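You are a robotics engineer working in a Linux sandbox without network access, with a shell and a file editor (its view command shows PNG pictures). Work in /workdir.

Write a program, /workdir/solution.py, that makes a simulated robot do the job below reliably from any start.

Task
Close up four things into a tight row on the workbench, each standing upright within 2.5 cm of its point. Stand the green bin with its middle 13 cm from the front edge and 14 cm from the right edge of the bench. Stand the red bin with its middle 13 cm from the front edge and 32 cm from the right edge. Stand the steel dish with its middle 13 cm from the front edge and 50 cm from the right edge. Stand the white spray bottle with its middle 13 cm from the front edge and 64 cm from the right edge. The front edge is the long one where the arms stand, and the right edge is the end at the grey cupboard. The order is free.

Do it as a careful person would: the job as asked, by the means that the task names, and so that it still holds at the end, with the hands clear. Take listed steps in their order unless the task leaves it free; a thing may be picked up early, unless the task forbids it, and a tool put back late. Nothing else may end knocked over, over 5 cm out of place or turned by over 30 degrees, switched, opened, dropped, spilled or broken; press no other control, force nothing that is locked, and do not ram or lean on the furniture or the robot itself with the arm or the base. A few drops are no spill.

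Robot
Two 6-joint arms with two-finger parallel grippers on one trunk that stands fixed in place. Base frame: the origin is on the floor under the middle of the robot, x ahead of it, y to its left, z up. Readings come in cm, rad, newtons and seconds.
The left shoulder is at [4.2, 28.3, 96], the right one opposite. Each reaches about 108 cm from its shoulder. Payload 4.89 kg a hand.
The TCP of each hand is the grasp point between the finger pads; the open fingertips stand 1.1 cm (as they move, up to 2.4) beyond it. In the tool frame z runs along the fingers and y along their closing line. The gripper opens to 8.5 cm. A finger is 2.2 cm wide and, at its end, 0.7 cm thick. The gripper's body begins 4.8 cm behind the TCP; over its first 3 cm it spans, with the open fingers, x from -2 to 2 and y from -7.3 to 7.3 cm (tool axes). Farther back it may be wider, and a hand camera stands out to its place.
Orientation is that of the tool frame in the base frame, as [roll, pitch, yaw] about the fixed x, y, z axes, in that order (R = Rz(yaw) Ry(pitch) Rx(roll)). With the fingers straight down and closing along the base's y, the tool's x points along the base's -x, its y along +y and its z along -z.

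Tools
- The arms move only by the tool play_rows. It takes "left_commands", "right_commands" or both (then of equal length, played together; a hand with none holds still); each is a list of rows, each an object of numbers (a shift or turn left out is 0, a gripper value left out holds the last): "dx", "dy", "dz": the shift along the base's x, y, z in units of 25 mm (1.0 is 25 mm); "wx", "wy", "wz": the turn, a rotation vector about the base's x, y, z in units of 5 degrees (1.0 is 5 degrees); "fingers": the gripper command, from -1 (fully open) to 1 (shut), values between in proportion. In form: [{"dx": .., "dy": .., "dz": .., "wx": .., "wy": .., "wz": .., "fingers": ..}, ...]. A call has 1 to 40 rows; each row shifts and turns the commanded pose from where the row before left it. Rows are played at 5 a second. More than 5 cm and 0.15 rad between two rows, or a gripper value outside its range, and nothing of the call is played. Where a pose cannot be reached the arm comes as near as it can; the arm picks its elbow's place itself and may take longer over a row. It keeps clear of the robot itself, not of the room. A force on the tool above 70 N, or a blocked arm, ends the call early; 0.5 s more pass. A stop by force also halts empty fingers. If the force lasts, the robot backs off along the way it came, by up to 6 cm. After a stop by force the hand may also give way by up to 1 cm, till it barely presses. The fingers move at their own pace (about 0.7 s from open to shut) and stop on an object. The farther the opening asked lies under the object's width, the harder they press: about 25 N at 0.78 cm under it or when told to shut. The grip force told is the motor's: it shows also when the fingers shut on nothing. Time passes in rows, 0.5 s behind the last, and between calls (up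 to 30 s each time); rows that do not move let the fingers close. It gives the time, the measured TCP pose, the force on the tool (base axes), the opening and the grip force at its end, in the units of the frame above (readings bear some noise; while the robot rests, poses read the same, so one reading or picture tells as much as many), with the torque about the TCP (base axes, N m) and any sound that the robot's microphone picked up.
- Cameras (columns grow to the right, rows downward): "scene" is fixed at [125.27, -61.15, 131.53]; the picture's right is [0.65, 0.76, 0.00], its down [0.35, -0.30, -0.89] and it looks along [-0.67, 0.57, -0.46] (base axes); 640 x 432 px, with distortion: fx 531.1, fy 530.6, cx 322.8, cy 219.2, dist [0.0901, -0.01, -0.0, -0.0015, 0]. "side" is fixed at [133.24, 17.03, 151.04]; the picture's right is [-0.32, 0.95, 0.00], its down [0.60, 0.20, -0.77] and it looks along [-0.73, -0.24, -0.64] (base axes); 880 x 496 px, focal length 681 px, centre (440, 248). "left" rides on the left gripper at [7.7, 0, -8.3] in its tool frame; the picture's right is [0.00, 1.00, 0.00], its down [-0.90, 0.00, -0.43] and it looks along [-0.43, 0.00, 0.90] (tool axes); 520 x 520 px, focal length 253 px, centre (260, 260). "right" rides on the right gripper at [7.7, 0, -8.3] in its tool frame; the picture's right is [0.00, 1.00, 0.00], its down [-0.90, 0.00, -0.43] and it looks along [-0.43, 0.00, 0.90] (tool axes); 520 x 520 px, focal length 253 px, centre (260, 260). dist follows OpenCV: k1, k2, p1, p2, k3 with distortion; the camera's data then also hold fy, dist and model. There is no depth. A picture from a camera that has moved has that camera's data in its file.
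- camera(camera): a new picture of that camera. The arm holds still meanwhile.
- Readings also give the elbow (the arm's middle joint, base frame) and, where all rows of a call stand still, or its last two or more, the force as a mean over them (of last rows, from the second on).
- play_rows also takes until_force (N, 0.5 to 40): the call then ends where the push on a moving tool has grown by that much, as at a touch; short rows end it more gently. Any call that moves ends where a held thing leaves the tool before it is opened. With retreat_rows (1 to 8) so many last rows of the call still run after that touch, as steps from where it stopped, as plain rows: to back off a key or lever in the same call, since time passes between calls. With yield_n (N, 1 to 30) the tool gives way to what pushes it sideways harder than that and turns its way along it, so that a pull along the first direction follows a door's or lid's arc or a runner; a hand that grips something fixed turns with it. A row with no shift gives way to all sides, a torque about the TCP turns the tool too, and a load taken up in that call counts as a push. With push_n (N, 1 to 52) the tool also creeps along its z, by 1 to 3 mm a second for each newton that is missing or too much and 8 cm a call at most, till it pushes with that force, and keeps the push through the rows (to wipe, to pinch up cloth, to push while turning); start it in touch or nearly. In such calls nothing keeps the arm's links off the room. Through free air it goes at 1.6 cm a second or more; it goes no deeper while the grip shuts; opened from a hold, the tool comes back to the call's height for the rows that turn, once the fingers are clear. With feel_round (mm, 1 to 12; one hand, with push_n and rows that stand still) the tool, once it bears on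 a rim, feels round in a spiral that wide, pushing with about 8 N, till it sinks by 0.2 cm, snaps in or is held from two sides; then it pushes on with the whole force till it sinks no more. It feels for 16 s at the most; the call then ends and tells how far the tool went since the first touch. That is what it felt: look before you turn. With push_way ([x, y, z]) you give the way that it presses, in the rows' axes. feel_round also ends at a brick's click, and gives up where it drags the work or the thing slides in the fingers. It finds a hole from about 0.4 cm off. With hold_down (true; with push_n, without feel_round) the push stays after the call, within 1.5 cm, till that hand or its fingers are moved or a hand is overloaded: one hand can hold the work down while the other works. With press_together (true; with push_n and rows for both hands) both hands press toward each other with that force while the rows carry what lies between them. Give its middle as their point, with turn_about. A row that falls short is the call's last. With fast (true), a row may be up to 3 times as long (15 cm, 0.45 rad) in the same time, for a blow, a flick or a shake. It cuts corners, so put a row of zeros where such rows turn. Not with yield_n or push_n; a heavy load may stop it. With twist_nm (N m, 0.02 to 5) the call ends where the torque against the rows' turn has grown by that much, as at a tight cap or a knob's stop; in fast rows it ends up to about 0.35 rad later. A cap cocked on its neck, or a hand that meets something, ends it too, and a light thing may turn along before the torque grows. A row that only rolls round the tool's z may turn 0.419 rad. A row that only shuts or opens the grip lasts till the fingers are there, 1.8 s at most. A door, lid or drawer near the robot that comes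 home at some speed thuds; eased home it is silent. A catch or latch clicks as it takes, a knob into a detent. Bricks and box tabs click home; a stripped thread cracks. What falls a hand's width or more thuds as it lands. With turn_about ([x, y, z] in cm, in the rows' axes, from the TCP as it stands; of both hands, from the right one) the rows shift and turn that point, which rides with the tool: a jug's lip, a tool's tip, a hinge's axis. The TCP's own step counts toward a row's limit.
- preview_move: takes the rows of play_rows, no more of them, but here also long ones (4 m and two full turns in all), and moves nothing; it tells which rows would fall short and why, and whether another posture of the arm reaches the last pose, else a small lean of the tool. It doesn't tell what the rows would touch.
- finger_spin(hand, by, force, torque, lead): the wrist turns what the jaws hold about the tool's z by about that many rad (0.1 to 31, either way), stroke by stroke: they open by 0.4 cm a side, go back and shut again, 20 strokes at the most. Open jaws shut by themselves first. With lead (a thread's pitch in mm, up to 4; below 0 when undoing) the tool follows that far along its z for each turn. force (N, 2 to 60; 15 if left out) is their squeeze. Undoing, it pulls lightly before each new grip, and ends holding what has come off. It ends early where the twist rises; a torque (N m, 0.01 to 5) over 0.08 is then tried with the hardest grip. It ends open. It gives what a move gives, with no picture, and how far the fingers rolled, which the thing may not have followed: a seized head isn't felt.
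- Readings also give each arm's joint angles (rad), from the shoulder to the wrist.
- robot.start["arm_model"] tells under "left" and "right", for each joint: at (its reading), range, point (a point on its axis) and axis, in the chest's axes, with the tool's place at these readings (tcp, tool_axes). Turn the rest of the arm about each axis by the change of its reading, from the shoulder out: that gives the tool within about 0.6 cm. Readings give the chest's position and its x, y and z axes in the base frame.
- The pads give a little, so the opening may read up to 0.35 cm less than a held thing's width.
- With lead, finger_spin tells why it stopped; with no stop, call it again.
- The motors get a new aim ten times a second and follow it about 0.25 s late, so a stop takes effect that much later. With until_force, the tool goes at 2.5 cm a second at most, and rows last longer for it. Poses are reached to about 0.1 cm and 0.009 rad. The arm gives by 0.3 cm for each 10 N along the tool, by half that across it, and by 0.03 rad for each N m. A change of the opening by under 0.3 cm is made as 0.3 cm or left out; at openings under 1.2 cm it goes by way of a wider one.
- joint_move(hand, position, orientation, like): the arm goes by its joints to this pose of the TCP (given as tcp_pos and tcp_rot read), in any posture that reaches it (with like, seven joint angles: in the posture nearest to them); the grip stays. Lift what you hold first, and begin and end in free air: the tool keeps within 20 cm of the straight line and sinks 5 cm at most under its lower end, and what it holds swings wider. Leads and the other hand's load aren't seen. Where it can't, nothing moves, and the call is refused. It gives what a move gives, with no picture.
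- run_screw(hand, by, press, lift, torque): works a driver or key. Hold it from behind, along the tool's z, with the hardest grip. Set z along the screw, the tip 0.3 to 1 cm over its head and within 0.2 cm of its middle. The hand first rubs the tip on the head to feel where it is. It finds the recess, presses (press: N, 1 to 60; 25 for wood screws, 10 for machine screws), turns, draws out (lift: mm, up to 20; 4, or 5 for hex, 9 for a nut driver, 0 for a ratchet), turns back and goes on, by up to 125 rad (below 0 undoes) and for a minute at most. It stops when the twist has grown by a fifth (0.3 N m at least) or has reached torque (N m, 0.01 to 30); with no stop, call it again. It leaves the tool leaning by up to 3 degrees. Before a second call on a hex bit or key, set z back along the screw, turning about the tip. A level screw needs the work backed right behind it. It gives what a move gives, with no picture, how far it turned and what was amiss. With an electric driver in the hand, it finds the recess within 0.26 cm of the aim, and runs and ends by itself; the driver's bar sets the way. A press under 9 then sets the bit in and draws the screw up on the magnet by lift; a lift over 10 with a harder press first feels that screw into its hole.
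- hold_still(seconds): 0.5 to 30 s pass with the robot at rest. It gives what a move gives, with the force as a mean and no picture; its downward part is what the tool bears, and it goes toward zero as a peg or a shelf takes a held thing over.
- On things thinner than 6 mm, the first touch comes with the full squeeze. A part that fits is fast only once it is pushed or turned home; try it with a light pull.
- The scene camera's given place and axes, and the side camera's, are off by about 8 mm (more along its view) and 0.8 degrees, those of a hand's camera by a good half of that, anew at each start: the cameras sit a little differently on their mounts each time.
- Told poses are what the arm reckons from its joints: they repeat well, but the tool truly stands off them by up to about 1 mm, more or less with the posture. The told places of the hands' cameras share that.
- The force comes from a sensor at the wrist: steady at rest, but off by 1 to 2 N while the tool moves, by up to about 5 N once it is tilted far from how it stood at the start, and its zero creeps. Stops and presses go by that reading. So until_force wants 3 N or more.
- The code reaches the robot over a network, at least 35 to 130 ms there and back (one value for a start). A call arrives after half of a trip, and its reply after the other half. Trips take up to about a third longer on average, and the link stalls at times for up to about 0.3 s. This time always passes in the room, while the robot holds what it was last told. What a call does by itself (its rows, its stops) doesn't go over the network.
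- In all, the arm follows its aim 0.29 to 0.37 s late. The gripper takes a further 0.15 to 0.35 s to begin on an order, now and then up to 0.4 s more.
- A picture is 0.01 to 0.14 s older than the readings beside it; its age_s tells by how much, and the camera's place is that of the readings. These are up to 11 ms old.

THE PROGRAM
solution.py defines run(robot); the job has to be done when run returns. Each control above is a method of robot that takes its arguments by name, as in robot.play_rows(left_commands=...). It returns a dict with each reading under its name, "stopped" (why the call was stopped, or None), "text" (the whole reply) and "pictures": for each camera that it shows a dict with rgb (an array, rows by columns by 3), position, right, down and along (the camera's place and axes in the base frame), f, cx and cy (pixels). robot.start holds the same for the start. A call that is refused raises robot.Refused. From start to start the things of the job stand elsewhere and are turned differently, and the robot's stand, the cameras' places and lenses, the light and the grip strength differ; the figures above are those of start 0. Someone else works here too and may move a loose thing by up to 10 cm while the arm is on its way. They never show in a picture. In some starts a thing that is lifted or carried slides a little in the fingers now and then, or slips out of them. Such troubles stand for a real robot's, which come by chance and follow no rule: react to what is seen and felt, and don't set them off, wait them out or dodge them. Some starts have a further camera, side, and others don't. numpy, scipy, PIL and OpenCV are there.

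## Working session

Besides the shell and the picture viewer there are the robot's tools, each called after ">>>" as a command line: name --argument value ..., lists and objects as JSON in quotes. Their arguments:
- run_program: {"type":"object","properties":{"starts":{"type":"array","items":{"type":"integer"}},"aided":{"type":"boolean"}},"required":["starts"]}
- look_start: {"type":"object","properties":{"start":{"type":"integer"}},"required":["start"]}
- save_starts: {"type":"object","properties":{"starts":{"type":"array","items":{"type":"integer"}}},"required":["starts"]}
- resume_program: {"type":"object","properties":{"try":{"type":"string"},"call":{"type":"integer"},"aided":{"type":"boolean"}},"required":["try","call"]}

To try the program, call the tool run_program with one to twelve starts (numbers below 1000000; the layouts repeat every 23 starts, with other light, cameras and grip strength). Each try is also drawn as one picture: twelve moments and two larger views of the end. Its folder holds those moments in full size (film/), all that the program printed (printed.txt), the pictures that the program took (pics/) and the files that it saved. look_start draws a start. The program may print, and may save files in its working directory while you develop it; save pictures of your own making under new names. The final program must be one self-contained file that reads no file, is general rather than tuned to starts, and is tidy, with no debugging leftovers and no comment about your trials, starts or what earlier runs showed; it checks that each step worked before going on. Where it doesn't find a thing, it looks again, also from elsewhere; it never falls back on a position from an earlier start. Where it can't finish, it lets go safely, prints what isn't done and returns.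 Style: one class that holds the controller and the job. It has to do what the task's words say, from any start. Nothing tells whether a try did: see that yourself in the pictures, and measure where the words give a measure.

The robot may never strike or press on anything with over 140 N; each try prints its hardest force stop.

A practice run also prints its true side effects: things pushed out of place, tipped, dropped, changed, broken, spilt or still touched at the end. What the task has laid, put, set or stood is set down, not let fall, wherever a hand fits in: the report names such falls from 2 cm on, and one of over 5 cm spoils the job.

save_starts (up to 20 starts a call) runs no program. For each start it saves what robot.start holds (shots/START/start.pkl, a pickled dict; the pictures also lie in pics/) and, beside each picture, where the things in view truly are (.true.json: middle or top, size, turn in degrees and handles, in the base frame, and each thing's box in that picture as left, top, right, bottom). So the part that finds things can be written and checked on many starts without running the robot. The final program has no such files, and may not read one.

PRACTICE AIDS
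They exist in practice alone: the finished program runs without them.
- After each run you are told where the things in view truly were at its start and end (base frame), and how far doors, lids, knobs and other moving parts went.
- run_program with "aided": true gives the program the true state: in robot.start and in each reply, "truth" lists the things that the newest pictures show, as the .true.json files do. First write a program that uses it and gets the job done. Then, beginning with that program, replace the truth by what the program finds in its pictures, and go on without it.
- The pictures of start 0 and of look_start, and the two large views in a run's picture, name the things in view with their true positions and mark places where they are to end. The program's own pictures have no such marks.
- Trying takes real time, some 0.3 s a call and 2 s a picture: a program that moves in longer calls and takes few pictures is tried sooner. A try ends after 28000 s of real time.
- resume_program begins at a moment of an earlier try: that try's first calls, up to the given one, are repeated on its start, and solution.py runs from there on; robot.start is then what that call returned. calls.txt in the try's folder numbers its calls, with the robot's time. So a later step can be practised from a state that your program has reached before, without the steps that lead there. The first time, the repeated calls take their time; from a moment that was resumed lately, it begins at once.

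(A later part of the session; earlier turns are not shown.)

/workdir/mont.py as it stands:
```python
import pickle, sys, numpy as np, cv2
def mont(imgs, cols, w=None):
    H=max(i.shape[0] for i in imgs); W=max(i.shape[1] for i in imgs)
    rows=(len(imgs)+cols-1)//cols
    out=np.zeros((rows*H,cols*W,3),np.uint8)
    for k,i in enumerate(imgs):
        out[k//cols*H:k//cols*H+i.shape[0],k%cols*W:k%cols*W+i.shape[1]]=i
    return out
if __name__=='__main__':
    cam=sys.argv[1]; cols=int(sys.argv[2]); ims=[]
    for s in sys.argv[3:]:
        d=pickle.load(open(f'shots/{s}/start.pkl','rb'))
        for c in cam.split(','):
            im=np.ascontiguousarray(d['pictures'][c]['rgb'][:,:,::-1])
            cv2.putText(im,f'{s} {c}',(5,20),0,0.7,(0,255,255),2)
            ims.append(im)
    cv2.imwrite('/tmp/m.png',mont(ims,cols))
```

>>> run_program --starts '[3]' --aided true

```text
start 3: the program ran to its end; ended at 59 s after 57 calls; force stops 0; side effects: none; picture: runs/003_start3/film.png
truly, at the start (base frame, cm): green parts bin middle [75.3, -33.3, 84.2], turned -90.0 degrees; workbench middle [100.8, 89.2, 39.0], turned -90.0 degrees; red parts bin middle [75.4, -17.0, 84.2], turned -90.0 degrees; steel parts dish middle [81.2, 8.2, 80.1], turned -174.0 degrees; cleaner spray middle [73.9, 45.1, 91.5], turned 0.0 degrees; cleaner spray trigger middle [70.2, 45.1, 100.5], turned to -0.0 degrees (shut 0.0, open 20.0); tester power switch middle [97.0, -38.0, 83.8], slid to 0.0 (shut 0.0, open 1.8); test key middle [98.0, -33.5, 83.5], slid to -0.0 (shut 0.0, open 0.4); probe arm middle [106.3, -27.5, 91.1], turned to 100.0 degrees (shut -3.0, open 100.0)
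truly, at the end (base frame, cm): green parts bin middle [75.3, -33.3, 84.2], turned -90.0 degrees; workbench middle [100.8, 89.2, 39.0], turned -90.0 degrees; red parts bin middle [75.4, -17.0, 84.2], turned -90.0 degrees; steel parts dish middle [81.2, 8.2, 80.1], turned -174.0 degrees; cleaner spray middle [73.9, 45.1, 91.5], turned 0.0 degrees; cleaner spray trigger middle [70.2, 45.1, 100.5], turned to -0.0 degrees (shut 0.0, open 20.0); counting scale tare button middle [71.4, 67.5, 79.9], slid to -0.0 (shut 0.0, open 0.2); counting scale middle [80.0, 73.0, 78.9], turned -90.0 degrees
truly, parts that move: cleaner spray trigger turns from 0 (shut) to 20 (open) degrees: -0 at the start, -0 to -0 on the way, -0 at the end; tester power switch slides from 0 (shut) to 18 (open) mm: 0 at the start, 0 to 0 on the way, 0 at the end; test key slides from 0 (shut) to 4 (open) mm: -0 at the start, -0 to -0 on the way, -0 at the end; probe arm turns from -3 (shut) to 100 (open) degrees: 100 at the start, 100 to 100 on the way, 100 at the end; counting scale tare button slides from 0 (shut) to 2 (open) mm: -0 at the start, -0 to -0 on the way, -0 at the end
[0.298, 0.058, 0.0, 1.417, 1.475, 1.571, 0.298]
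left_elbow: [8.11, 40.6, 138.39]
right_tcp_pos: [61.61, -30.72, 118.0]
right_tcp_rot: [3.142, 0.002, 3.142]
right_contact_force: [-0.3, 0.4, -0.6]
right_ft_torque: [-0.04, -0.05, -0.01]
right_gripper_width: 8.51
right_grasp_force: 0.1
right_joint angles: [-0.038, 0.143, 0.0, 1.321, 1.468, 1.571, -0.038]
right_elbow: [12.1, -41.5, 138.1]
right joints allow a turn about the tool's z of: [2.967, -2.967]
chest position: [0.03, -0.01, 95.99]
chest axes: [[1.0, 0.0, 0.0], [0.0, 1.0, 0.0], [0.0, 0.0, 1.0]]
taken ['stopped', 'text', 'taken', 'truth', 'pictures']
left hand would fall short: row 1 (row 1: joint 3 at its end (1 is at the shoulder); short by 46.7 cm and 0.0 rad; no clear posture reaches the last pose from here) ['stopped', 'text', 'left hand would fall short', 'truth', 'pictures']
every row is in reach ['stopped', 'text', 'every row is in reach', 'truth', 'pictures']
right [ 79.3 -33.3 112. ] -> [79.36, -33.34, 111.98] None [] 5.0
right [ 77.3 -33.3 102. ] -> [77.27, -33.33, 102.01] None [] 6.5
right [ 75.3 -40.8  96. ] -> [75.3, -40.8, 96.05] None [] 8.1
right [ 53.3 -33.3  95. ] -> [53.22, -33.25, 95.0] None [] 10.2
right [ 53.3 -33.3 105. ] -> [53.36, -33.28, 105.03] None [] 11.9
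right [ 75.3 -51.3 105. ] -> [75.28, -51.4, 104.98] None [] 15.4
right [ 75.3 -53.3  98. ] -> [75.38, -53.27, 98.08] None [] 17.0
right [ 60 -50 118] -> [60.02, -50.0, 117.88] None [] 20.5
left [ 83.2   8.2 112. ] -> [81.09, 8.61, 112.28] None [] 23.3
left [85.2  8.2 98. ] -> [85.2, 8.21, 98.0] None [] 25.1
left [73.2  8.2 92. ] -> [73.15, 8.24, 92.04] None [] 26.8
left [69.2  8.2 86. ] -> [69.21, 8.2, 86.0] None [] 28.3
left [ 73.2   8.2 112. ] -> [73.12, 8.2, 111.92] None [] 30.7
left [ 76.9  45.1 114. ] -> [76.98, 45.12, 114.04] None [] 33.6
left [ 73.9  45.1 109. ] -> [73.87, 45.05, 109.0] None [] 34.9
left [ 61.9  45.1 110. ] -> [61.95, 45.14, 109.99] None [] 36.6
left [ 53.9  45.1 108. ] -> [53.9, 45.05, 107.97] None [] 38.6
left [49.9 45.1 92. ] -> [50.55, 45.12, 94.62] None [] 40.5
left [ 49.9  30.1 100. ] -> [49.88, 30.08, 100.01] None [] 42.6
left [ 68.9  29.1 108. ] -> [68.88, 29.15, 107.99] None [] 44.8
left [ 71.9  31.1 102. ] -> [71.97, 31.05, 101.99] None [] 46.3
left [ 58.9  31.1 112. ] -> [58.78, 31.06, 112.0] None [] 49.9
left [ 63.9  59.1 112. ] -> [63.92, 59.16, 111.96] None [] 52.4
left [ 73.9  61.1 108. ] -> [73.91, 61.1, 108.0] None [] 54.7
left [ 63.9  59.1 116. ] -> [63.9, 59.18, 116.08] None [] 58.3
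```

```bash
cd /workdir; ls runs/003_start3 runs/003_start3/pics | head -30; head -20 runs/003_start3/printed.txt; head -8 runs/003_start3/calls.txt; cat > mshots.py <<'E'
import pickle, sys, numpy as np, cv2
from mont import mont
sh=pickle.load(open(sys.argv[1],'rb')); cols=int(sys.argv[2])
ims=[]
for k in map(int,sys.argv[3:]):
    im=np.ascontiguousarray(sh[k]['pic']['rgb'][:,:,::-1]); cv2.putText(im,f'{k}',(5,20),0,0.7,(0,255,255),2); ims.append(im)
cv2.imwrite('/tmp/m.png',mont(ims,cols))
E
python3 mshots.py runs/003_start3/shots.pkl 4 1 2 3 4 5 6 7 8 9 10 11 12; cp /tmp/m.png /tmp/m1.png;  python3 mshots.py runs/003_start3/shots.pkl 4 14 15 16 17 18 19 20 21 22 23 24 25; cp /tmp/m.png /tmp/m2.png
```

```text
runs/003_start3:
calls.txt
film
film.png
pics
printed.txt
shots.pkl
solution.py

runs/003_start3/pics:
000_left.json
000_left.png
000_right.json
000_right.png
000_scene.json
000_scene.png
000_side.json
000_side.png
003_left.json
003_left.png
007_right.json
007_right.png
010_right.json
010_right.png
012_right.json
012_right.png
015_right.json
015_right.png
017_right.json
017_right.png
left [ 51.3  14.  118. ] -> [51.21, 14.09, 118.03] None [] 1.4
right [ 61.6 -30.7 118. ] -> [61.61, -30.72, 118.0] None [] 2.8
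time: 2.8
left_tcp_pos: [51.23, 14.07, 118.0]
left_tcp_rot: [-3.142, 0.0, 3.142]
left_contact_force: [0.3, 0.2, -0.2]
left_ft_torque: [-0.01, 0.04, -0.01]
left_gripper_width: 8.51
left_grasp_force: 0.0
left_joint angles: [0.298, 0.058, 0.0, 1.417, 1.475, 1.571, 0.298]
left_elbow: [8.11, 40.6, 138.39]
right_tcp_pos: [61.61, -30.72, 118.0]
right_tcp_rot: [3.142, 0.002, 3.142]
right_contact_force: [-0.3, 0.4, -0.6]
right_ft_torque: [-0.04, -0.05, -0.01]
right_gripper_width: 8.51
right_grasp_force: 0.1
right_joint angles: [-0.038, 0.143, 0.0, 1.321, 1.468, 1.571, -0.038]
right_elbow: [12.1, -41.5, 138.1]
right joints allow a turn about the tool's z of: [2.967, -2.967]
1 1.4 s play_rows
2 2.8 s play_rows
3 2.9 s camera
4 3.0 s preview_move
5 3.2 s preview_move
6 5.0 s play_rows
7 5.1 s camera
8 6.5 s play_rows
```

View /tmp/m1.png

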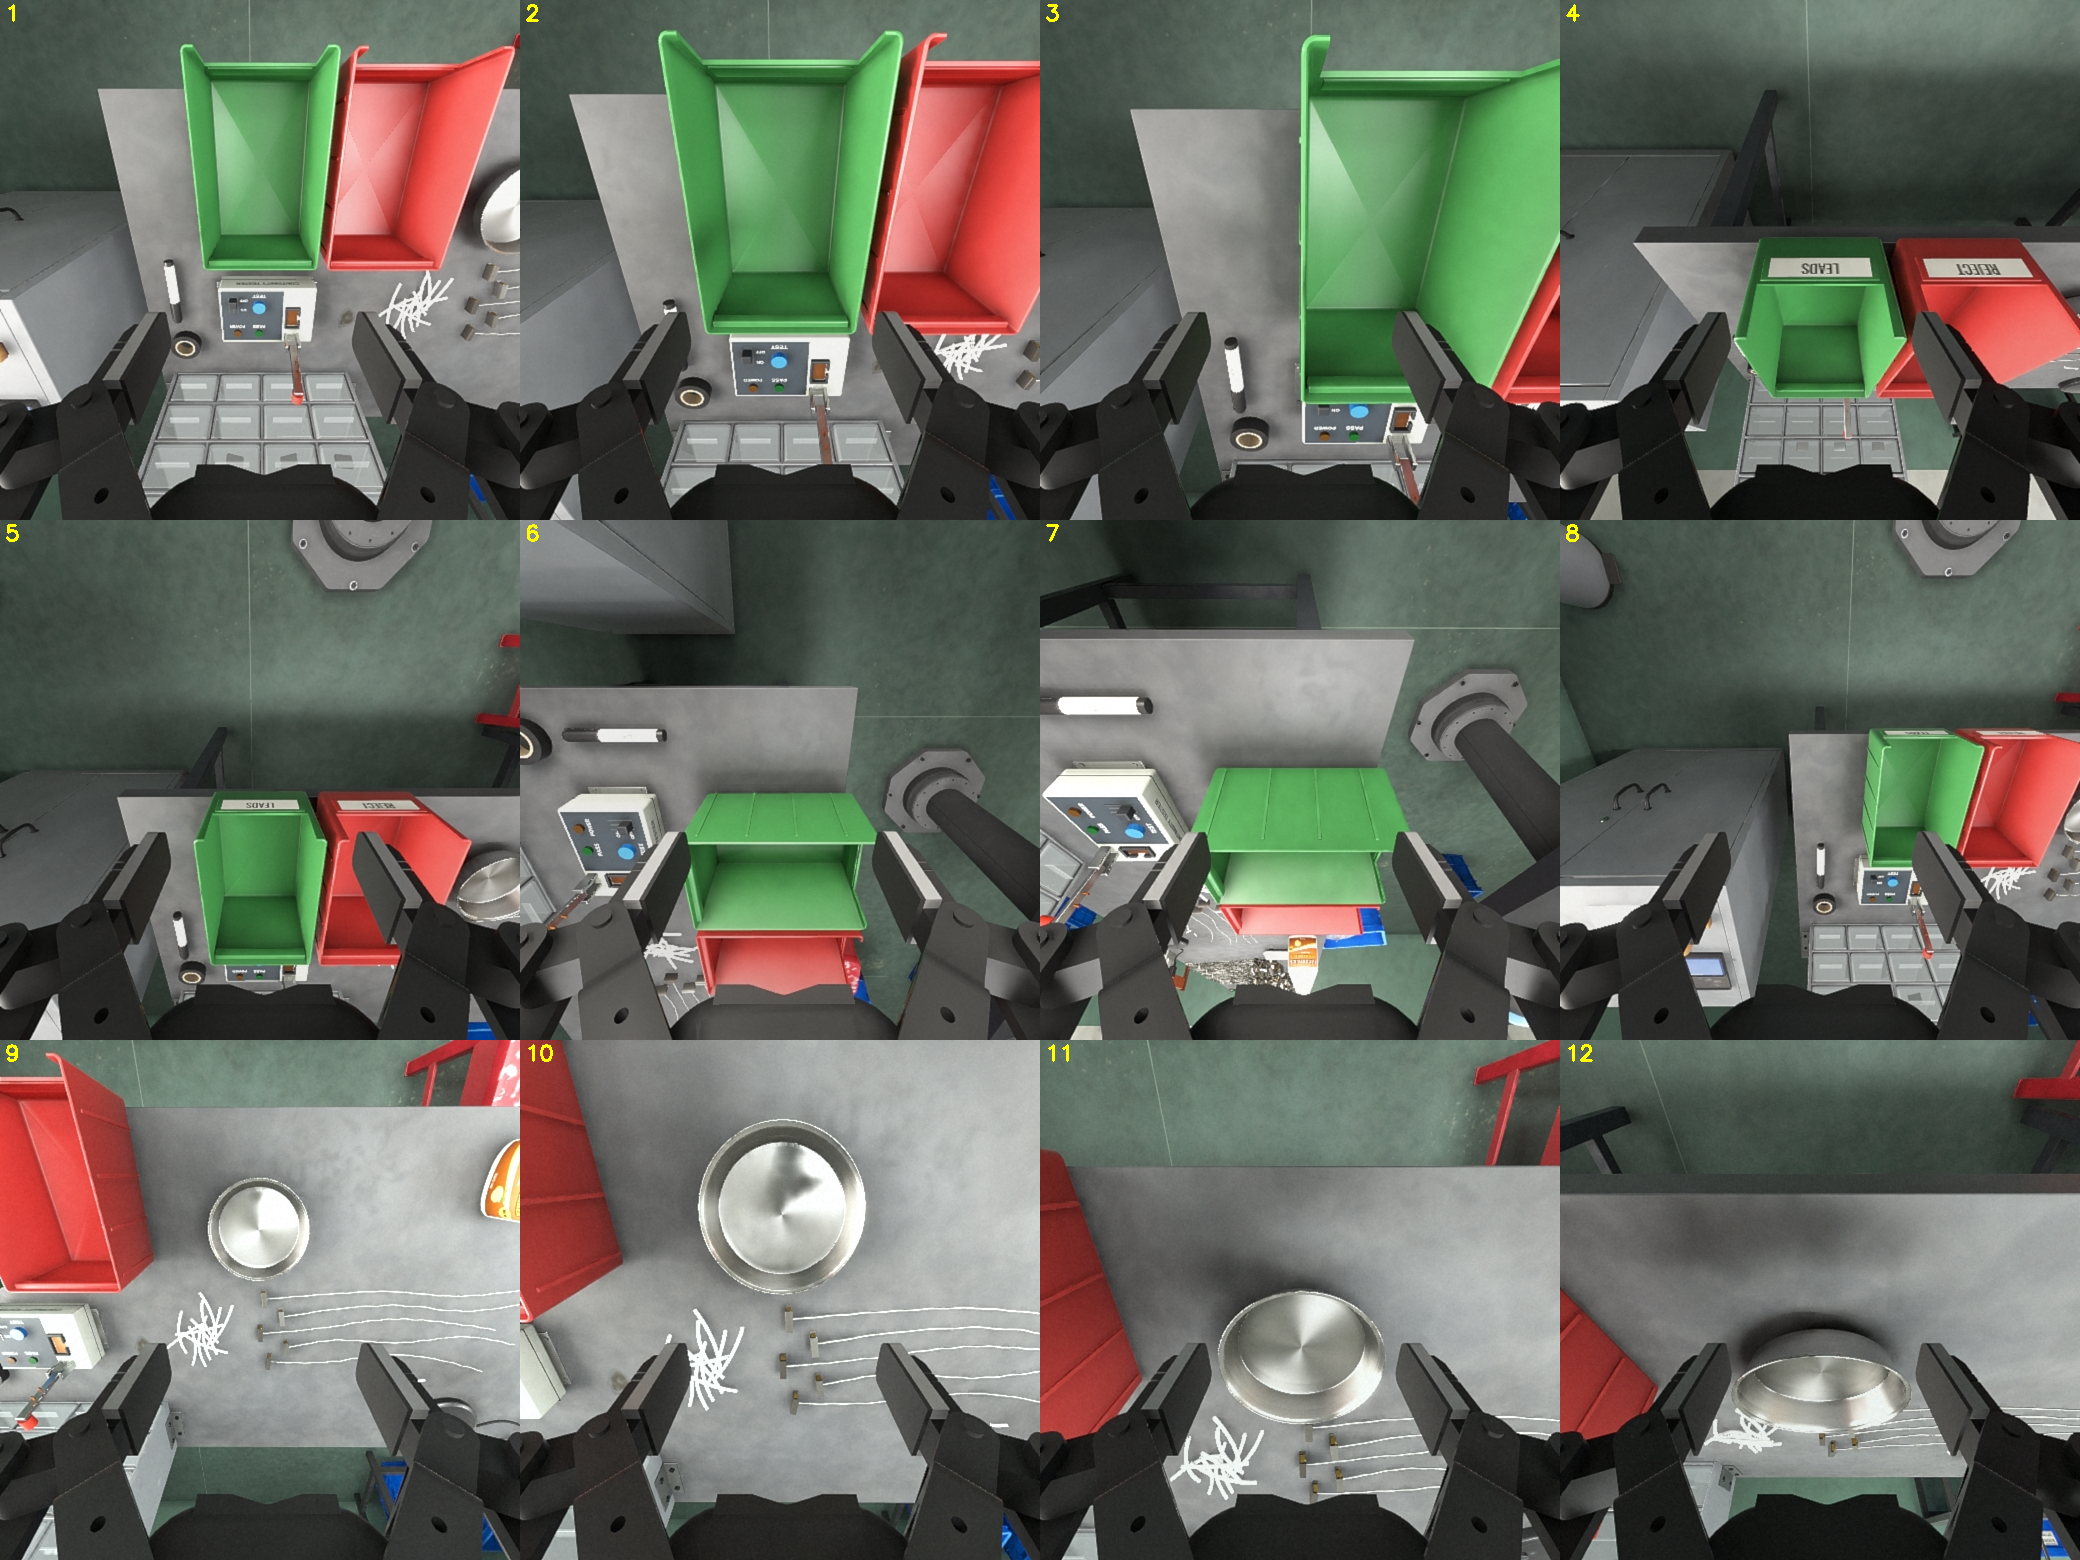

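View /tmp/m2.png

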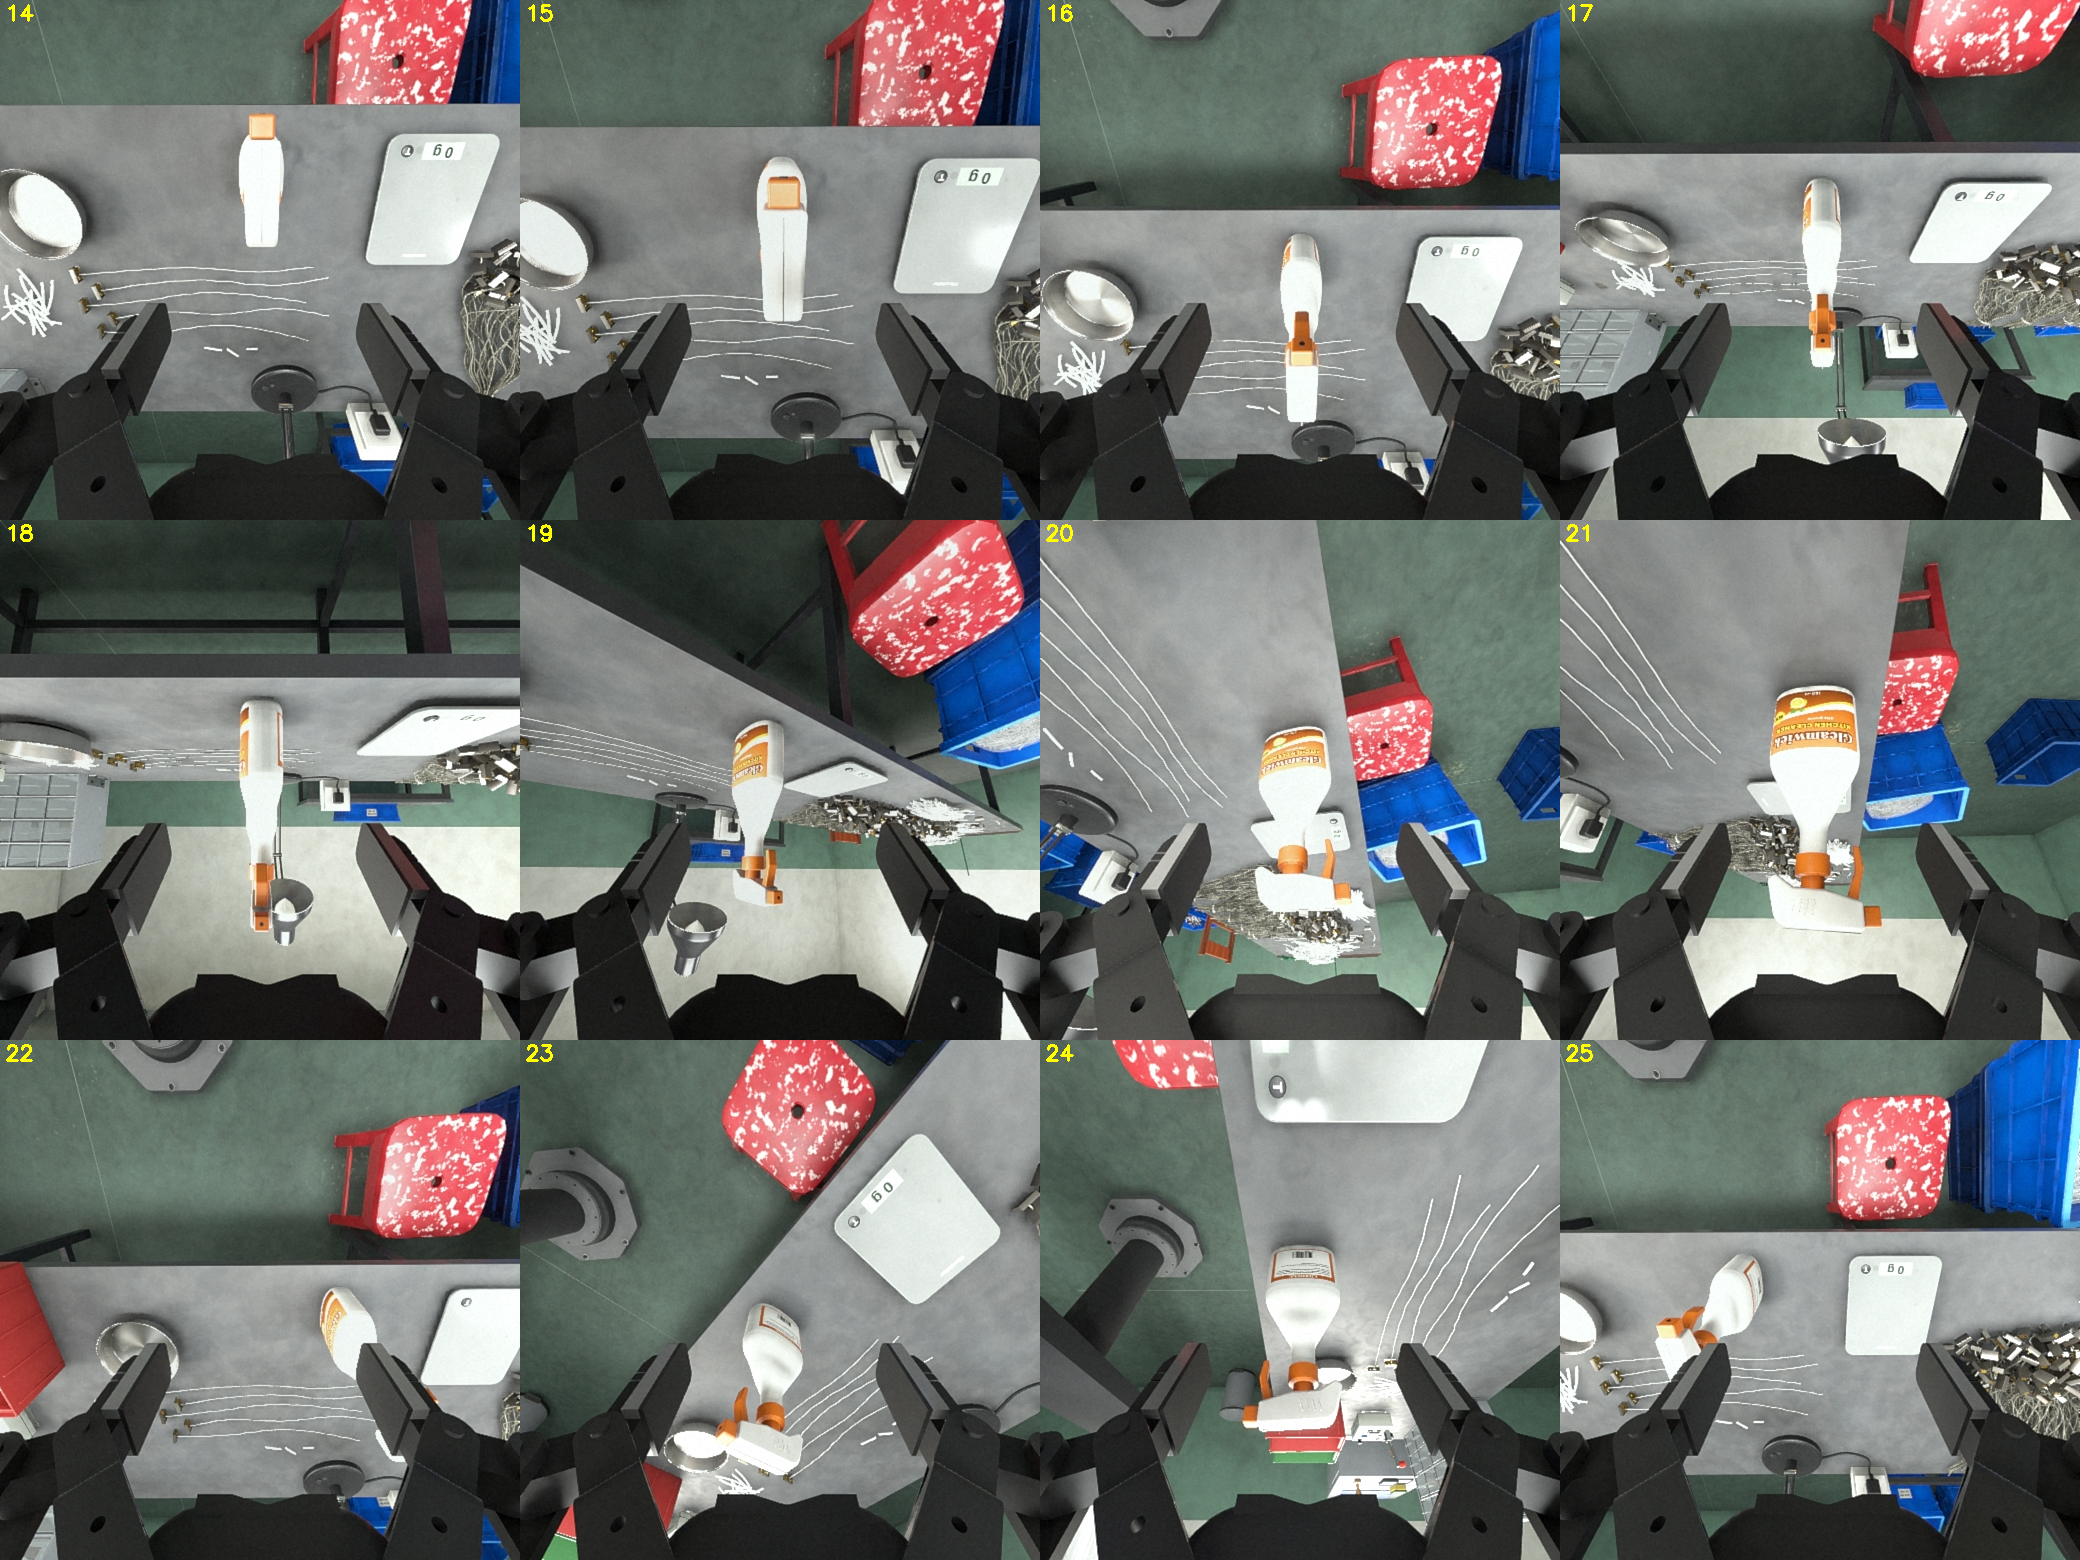

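```bash
cd /workdir; cat > rect.py <<'E'
import pickle, sys, numpy as np, cv2
from mont import mont
def proj(p,P):
    d=P-p['position']; z=d@p['along']
    return np.stack([p['cx']+p['f']*(d@p['right'])/z, p['cy']+p['f']*(d@p['down'])/z],-1)
def ray(p,u,v):
    return p['along']+p['right']*(u-p['cx'])/p['f']+p['down']*(v-p['cy'])/p['f']
def rect(p,o,a,b,ra,rb,s=24):
    A=np.arange(ra[0],ra[1],1/s); B=np.arange(rb[1],rb[0],-1/s)
    P=np.array(o)+A[None,:,None]*np.array(a)+B[:,None,None]*np.array(b)
    uv=(proj(p,P)-0.5).astype(np.float32)
    im=cv2.remap(np.ascontiguousarray(p['rgb'][:,:,::-1]),uv[...,0],uv[...,1],cv2.INTER_CUBIC)
    ov=im.copy()
    for k in range(int(ra[0]),int(ra[1])+1):
        x=int((k-ra[0])*s); cv2.line(ov,(x,0),(x,im.shape[0]),(255,255,0) if k%5==0 else (200,100,0),1)
        if k%2==0: cv2.putText(im,str(k),(x,12),0,0.4,(0,255,255),1); cv2.putText(ov,str(k),(x,12),0,0.4,(0,255,255),1)
    for k in range(int(rb[0]),int(rb[1])+1):
        y=int((rb[1]-k)*s); cv2.line(ov,(0,y),(im.shape[1],y),(255,255,0) if k%5==0 else (200,100,0),1)
        if k%2==0: cv2.putText(im,str(k),(0,y),0,0.4,(0,255,255),1); cv2.putText(ov,str(k),(0,y),0,0.4,(0,255,255),1)
    return cv2.addWeighted(im,0.65,ov,0.35,0)
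def tri(obs):
    A=np.zeros((3,3)); b=np.zeros(3)
    for p,u,v in obs:
        d=ray(p,u,v); d/=np.linalg.norm(d); M=np.eye(3)-np.outer(d,d); A+=M; b+=M@p['position']
    return np.linalg.solve(A,b)
if __name__=='__main__':
    sh=[s['pic'] for s in pickle.load(open('runs/003_start3/shots.pkl','rb'))]
    o=[73.9,45.1,78]
    ims=[rect(sh[21],o,[1,0,0],[0,0,1],(-9,9),(-2,30)),rect(sh[24],o,[1,0,0],[0,0,1],(-9,9),(-2,30)),rect(sh[18],o,[0,1,0],[0,0,1],(-6,6),(-2,30)),
         rect(sh[14],[73.9,45.1,104.5],[0,1,0],[-1,0,0],(-6,6),(-8,8)),rect(sh[15],[73.9,45.1,104.5],[0,1,0],[-1,0,0],(-6,6),(-8,8))]
    ims=[np.hstack(ims[:3]+[np.vstack(ims[3:])])]
    cv2.imwrite('/tmp/m1.png',ims[0])
    print('lamp shade', tri([(sh[17],292,437),(sh[18],291,372),(sh[19],177,400)]))
    o=[75.3,-33.3,78]
    ims=[rect(sh[1],[75.3,-33.3,90.5],[0,1,0],[-1,0,0],(-10,10),(-14,14),20),rect(sh[2],[75.3,-33.3,90.5],[0,1,0],[-1,0,0],(-10,10),(-14,14),20),
         rect(sh[7],[75.3,-40.6,78],[1,0,0],[0,0,1],(-14,14),(-2,14),20),rect(sh[4],[63.8,-33.3,78],[0,1,0],[0,0,1],(-10,10),(-2,14),20),
         rect(sh[10],[81.2,8.2,82.2],[0,1,0],[-1,0,0],(-10,10),(-10,10),20),rect(sh[10],[81.2,8.2,78.2],[0,1,0],[-1,0,0],(-10,10),(-10,10),20)]
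    cv2.imwrite('/tmp/m2.png',mont(ims,3))
E
python3 rect.py
```

```text
lamp shade [109.20781223  52.84219588 111.892222  ]
```

View /tmp/m1.png

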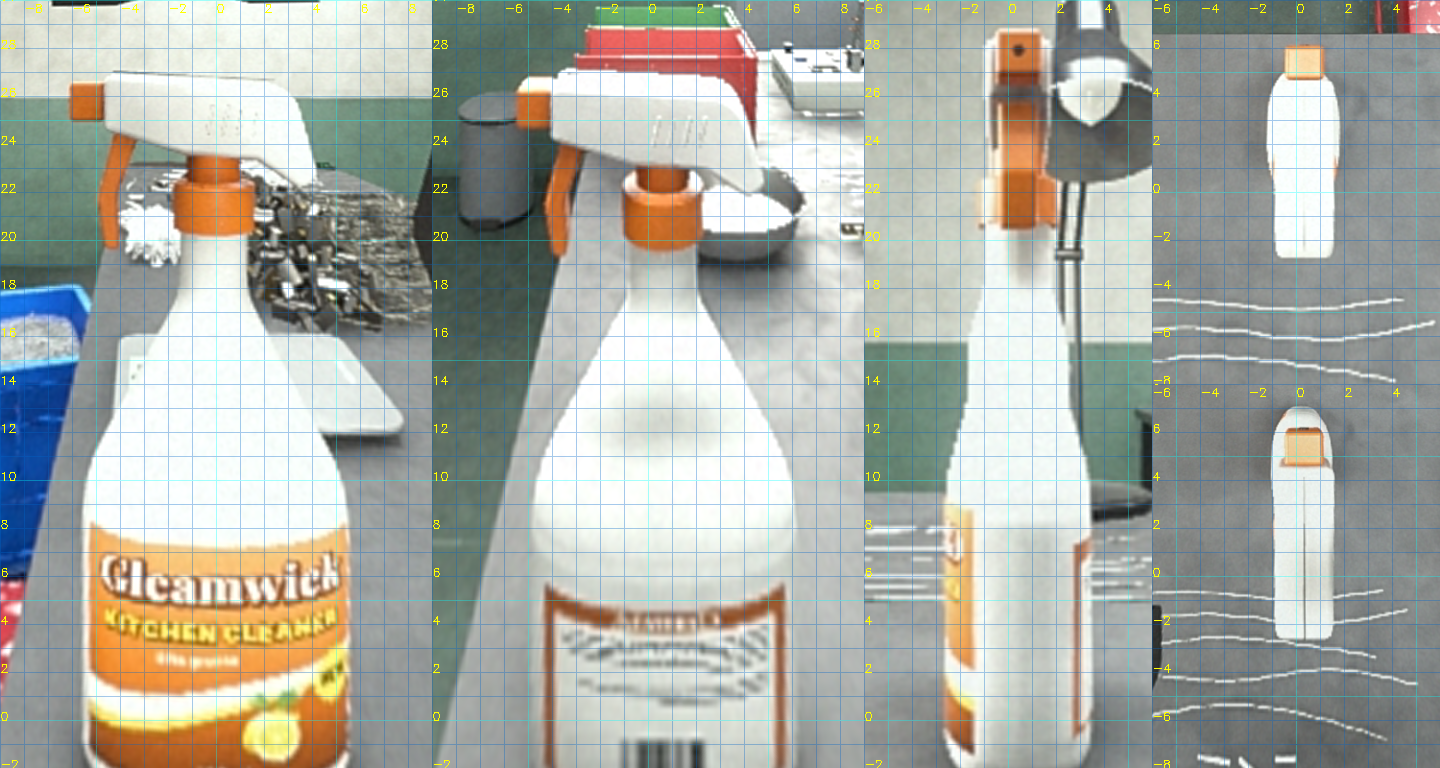

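View /tmp/m2.png

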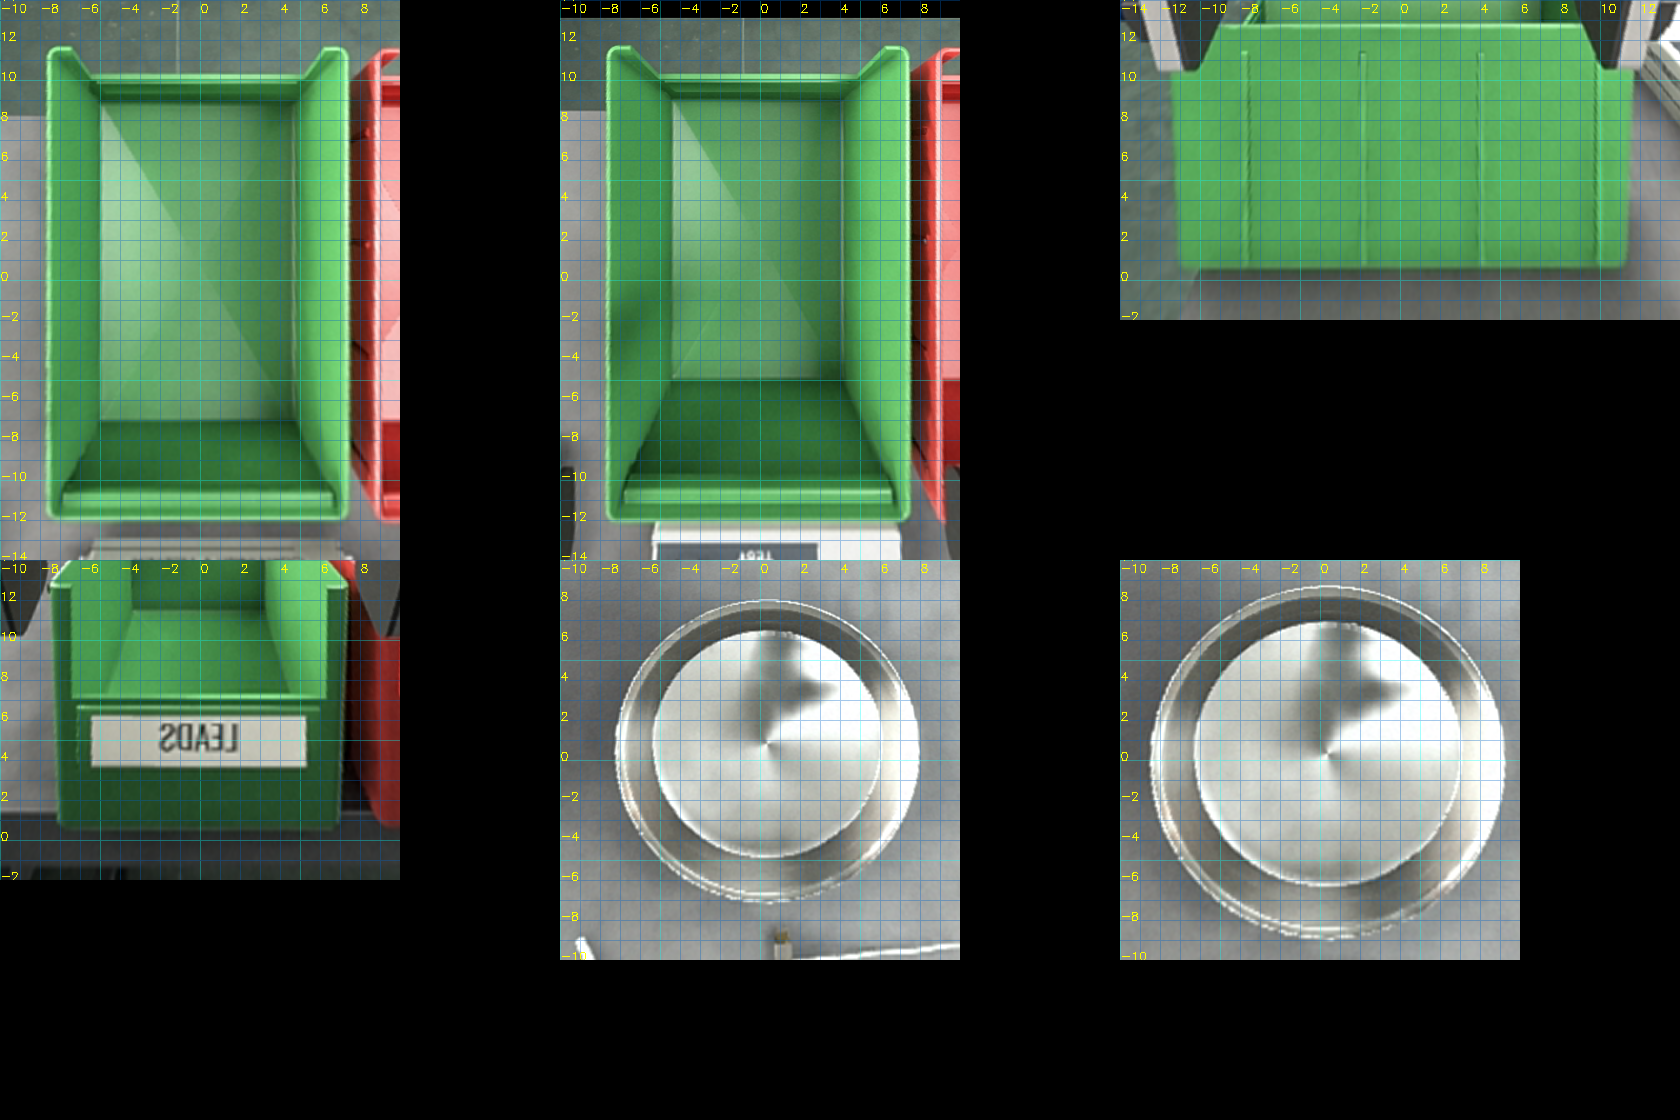

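```bash
cd /workdir; cat > r2.py <<'E'
import pickle, numpy as np, cv2
from rect import *
import rect as RR
def projd(p,P):
    d=P-p['position']; z=d@p['along']; x=(d@p['right'])/z; y=(d@p['down'])/z
    if 'dist' in p:
        k1,k2,p1,p2,k3=p['dist']; r2=x*x+y*y; k=1+k1*r2+k2*r2*r2
        x,y=x*k+2*p1*x*y+p2*(r2+2*x*x), y*k+p1*(r2+2*y*y)+2*p2*x*y
    return np.stack([p['cx']+p['f']*x,p['cy']+p.get('fy',p['f'])*y],-1)
RR.proj=projd
ims=[]
for s,h,a in [(16,'left',[1,0,0]),(21,'right',[1,0,0]),(7,'right',[1,0,0]),(2,'left',[0,1,0]),(2,'right',[0,1,0])]:
    d=pickle.load(open(f'shots/{s}/start.pkl','rb'))
    ims.append(RR.rect(d['pictures']['scene'],d[h+'_tcp_pos'],a,[0,0,1],(-16,12) if a[0] else ((-10,24) if h=='left' else (-24,10)),(-4,34),13))
cv2.imwrite('/tmp/m1.png',np.hstack(ims))
from scipy.spatial.transform import Rotation as Rot
for s in range(40):
    d=pickle.load(open(f'shots/{s}/start.pkl','rb'))
    o=[]
    for h in ('left','right'):
        p=d['pictures'][h]; R=Rot.from_euler('xyz',d[h+'_tcp_rot']).as_matrix()
        o.append((np.round(R.T@(p['position']-d[h+'_tcp_pos']),1).tolist(),np.round(R.T@p['along'],2).tolist(),p['f'],p['rgb'].shape[:2],'dist' in p))
    if s%3==0: print(s,*o)
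E
python3 r2.py
```

```text
0 ([7.8, 0.1, -8.3], [-0.43, -0.0, 0.9], 252.6, (520, 520), False) ([7.7, -0.1, -8.4], [-0.43, -0.0, 0.9], 252.6, (520, 520), False)
3 ([7.8, 0.2, -8.3], [-0.43, -0.0, 0.9], 252.6, (520, 520), False) ([7.8, -0.2, -8.4], [-0.43, 0.0, 0.9], 252.6, (520, 520), False)
6 ([7.8, 0.1, -8.3], [-0.43, 0.0, 0.9], 252.6, (520, 520), False) ([7.8, -0.1, -8.4], [-0.43, 0.0, 0.9], 252.6, (520, 520), False)
9 ([7.8, 0.2, -8.3], [-0.43, 0.0, 0.9], 252.6, (520, 520), False) ([7.7, -0.1, -8.4], [-0.43, 0.0, 0.9], 252.6, (520, 520), False)
12 ([7.8, 0.1, -8.3], [-0.43, -0.0, 0.9], 252.6, (520, 520), False) ([7.8, -0.1, -8.4], [-0.43, -0.0, 0.9], 252.6, (520, 520), False)
15 ([7.8, 0.2, -8.3], [-0.43, -0.0, 0.9], 252.6, (520, 520), False) ([7.7, -0.2, -8.4], [-0.43, 0.0, 0.9], 252.6, (520, 520), False)
18 ([7.8, 0.1, -8.3], [-0.43, -0.0, 0.9], 252.6, (520, 520), False) ([7.8, -0.2, -8.4], [-0.43, -0.0, 0.9], 252.6, (520, 520), False)
21 ([7.8, 0.2, -8.3], [-0.43, -0.0, 0.9], 252.6, (520, 520), False) ([7.7, -0.1, -8.4], [-0.43, -0.0, 0.9], 252.6, (520, 520), False)
24 ([7.8, 0.2, -8.3], [-0.43, 0.0, 0.9], 252.6, (520, 520), False) ([7.7, -0.1, -8.4], [-0.43, 0.0, 0.9], 252.6, (520, 520), False)
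27 ([7.8, 0.2, -8.3], [-0.43, 0.0, 0.9], 252.6, (520, 520), False) ([7.8, -0.1, -8.4], [-0.43, 0.0, 0.9], 252.6, (520, 520), False)
30 ([7.8, 0.2, -8.3], [-0.43, -0.0, 0.9], 252.6, (520, 520), False) ([7.8, -0.1, -8.4], [-0.43, -0.0, 0.9], 252.6, (520, 520), False)
33 ([7.8, 0.1, -8.3], [-0.43, -0.0, 0.9], 252.6, (520, 520), False) ([7.8, -0.1, -8.4], [-0.43, -0.0, 0.9], 252.6, (520, 520), False)
36 ([7.8, 0.2, -8.3], [-0.43, -0.0, 0.9], 252.6, (520, 520), False) ([7.8, -0.2, -8.4], [-0.43, -0.0, 0.9], 252.6, (520, 520), False)
39 ([7.8, 0.2, -8.3], [-0.43, 0.0, 0.9], 252.6, (520, 520), False) ([7.8, -0.1, -8.4], [-0.43, 0.0, 0.9], 252.6, (520, 520), False)
```

View /tmp/m1.png

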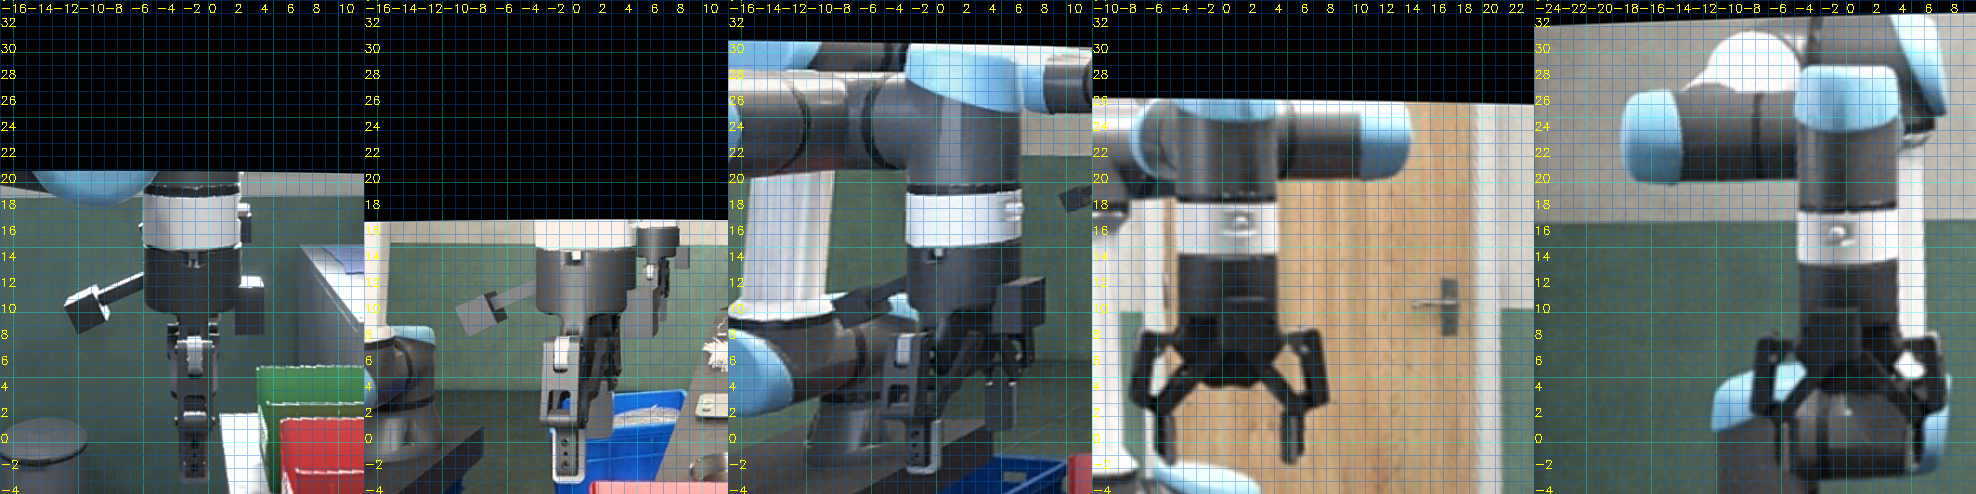

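```bash
cd /workdir; cat > cal.py <<'E'
import pickle, numpy as np, cv2, time
from scipy.spatial.transform import Rotation as Rot
from scipy import ndimage
from mont import mont
from rect import proj
def edges(h, X=1.1, T=1.1, B=-2.3, th=0.7):
    E=[]
    for s in (-1,1):
        i,o=s*h,s*(h+th)
        E+=[((X,i,T),(X,o,T),5),((X,i,T),(-X,i,T),12),((-X,i,T),(-X,i,B),12),((X,o,T),(X,o,B),12),((X,i,T),(X,i,B),8)]
    P=[];D=[]
    for a,b,n in E:
        a=np.array(a,float);b=np.array(b,float)
        for t in np.linspace(0.1,0.9,n): P.append(a+t*(b-a)); D.append(b-a)
    return np.array(P),np.array(D)
def cal(d,h):
    p=d['pictures'][h]; R=Rot.from_euler('xyz',d[h+'_tcp_rot']).as_matrix(); t=np.array(d[h+'_tcp_pos'])
    P,D=edges(d[h+'_gripper_width']/2); P=P@R.T+t; D=D@R.T
    tan=proj(p,P+0.01*D)-proj(p,P); tan/=np.linalg.norm(tan,axis=1)[:,None]
    g=np.log(p['rgb'].astype(np.float32).mean(2)+15)
    best=np.zeros(3)
    for span,step,sig in ((1.8,0.15,1.8),(0.2,0.04,1.0)):
        gx=ndimage.gaussian_filter(g,sig,order=(0,1))*sig; gy=ndimage.gaussian_filter(g,sig,order=(1,0))*sig
        a=np.arange(-span,span+1e-6,step); C=best+np.stack(np.meshgrid(a,a,a),-1).reshape(-1,3)
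        uv=proj(p,P[None]-(C@R.T)[:,None])-0.5
        co=[uv[...,1],uv[...,0]]
        X=ndimage.map_coordinates(gx,co,order=1); Y=ndimage.map_coordinates(gy,co,order=1)
        s=np.sqrt(np.abs(X*tan[:,1]-Y*tan[:,0])).mean(1)
        best=C[s.argmax()]
    return best,s.max(),proj(p,P-R@best)
if __name__=='__main__':
    ims=[];O=[]
    for s in range(40):
        d=pickle.load(open(f'shots/{s}/start.pkl','rb'))
        for h in ('left','right'):
            t=time.time(); b,sc,uv=cal(d,h); O.append(np.r_[b,sc])
            if s<6:
                im=cv2.resize(np.ascontiguousarray(d['pictures'][h]['rgb'][280:430,70:450,::-1]),None,fx=1.7,fy=1.7,interpolation=cv2.INTER_CUBIC)
                for u,v in uv: cv2.circle(im,(int((u-70)*1.7),int((v-280)*1.7)),1,(0,255,255),-1)
                ims.append(im)
    O=np.array(O); print(np.round(O[:12],2)); print(O.mean(0),O.std(0),O.min(0),O.max(0),time.time()-t)
    print(O[::2].mean(0),O[1::2].mean(0))
    cv2.imwrite('/tmp/m1.png',mont(ims,3))
E
python3 cal.py
```

```text
[[-0.68  0.45 -0.04  0.37]
 [ 0.26  0.22 -0.31  0.39]
 [ 0.04  0.26  0.37  0.39]
 [ 0.3   0.22  0.63  0.36]
 [-0.41 -0.3   0.94  0.44]
 [-0.    0.52  0.8   0.33]
 [-0.49 -0.3   0.33  0.41]
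 [ 0.05  0.08  0.48  0.35]
 [ 0.56 -0.11  0.22  0.36]
 [-0.38  0.26  0.86  0.4 ]
 [-1.13  0.04  0.37  0.33]
 [ 0.07  0.04 -0.08  0.37]]
[-0.09275    -0.01925     0.1215      0.37633552] [0.37999334 0.2852489  0.49698868 0.03591499] [-1.13       -0.52       -0.98        0.28346427] [0.83      0.71      1.54      0.4544449] 0.15928936004638672
[-0.1345     -0.12375     0.025       0.39338293] [-0.051       0.08525     0.218       0.35928812]
```

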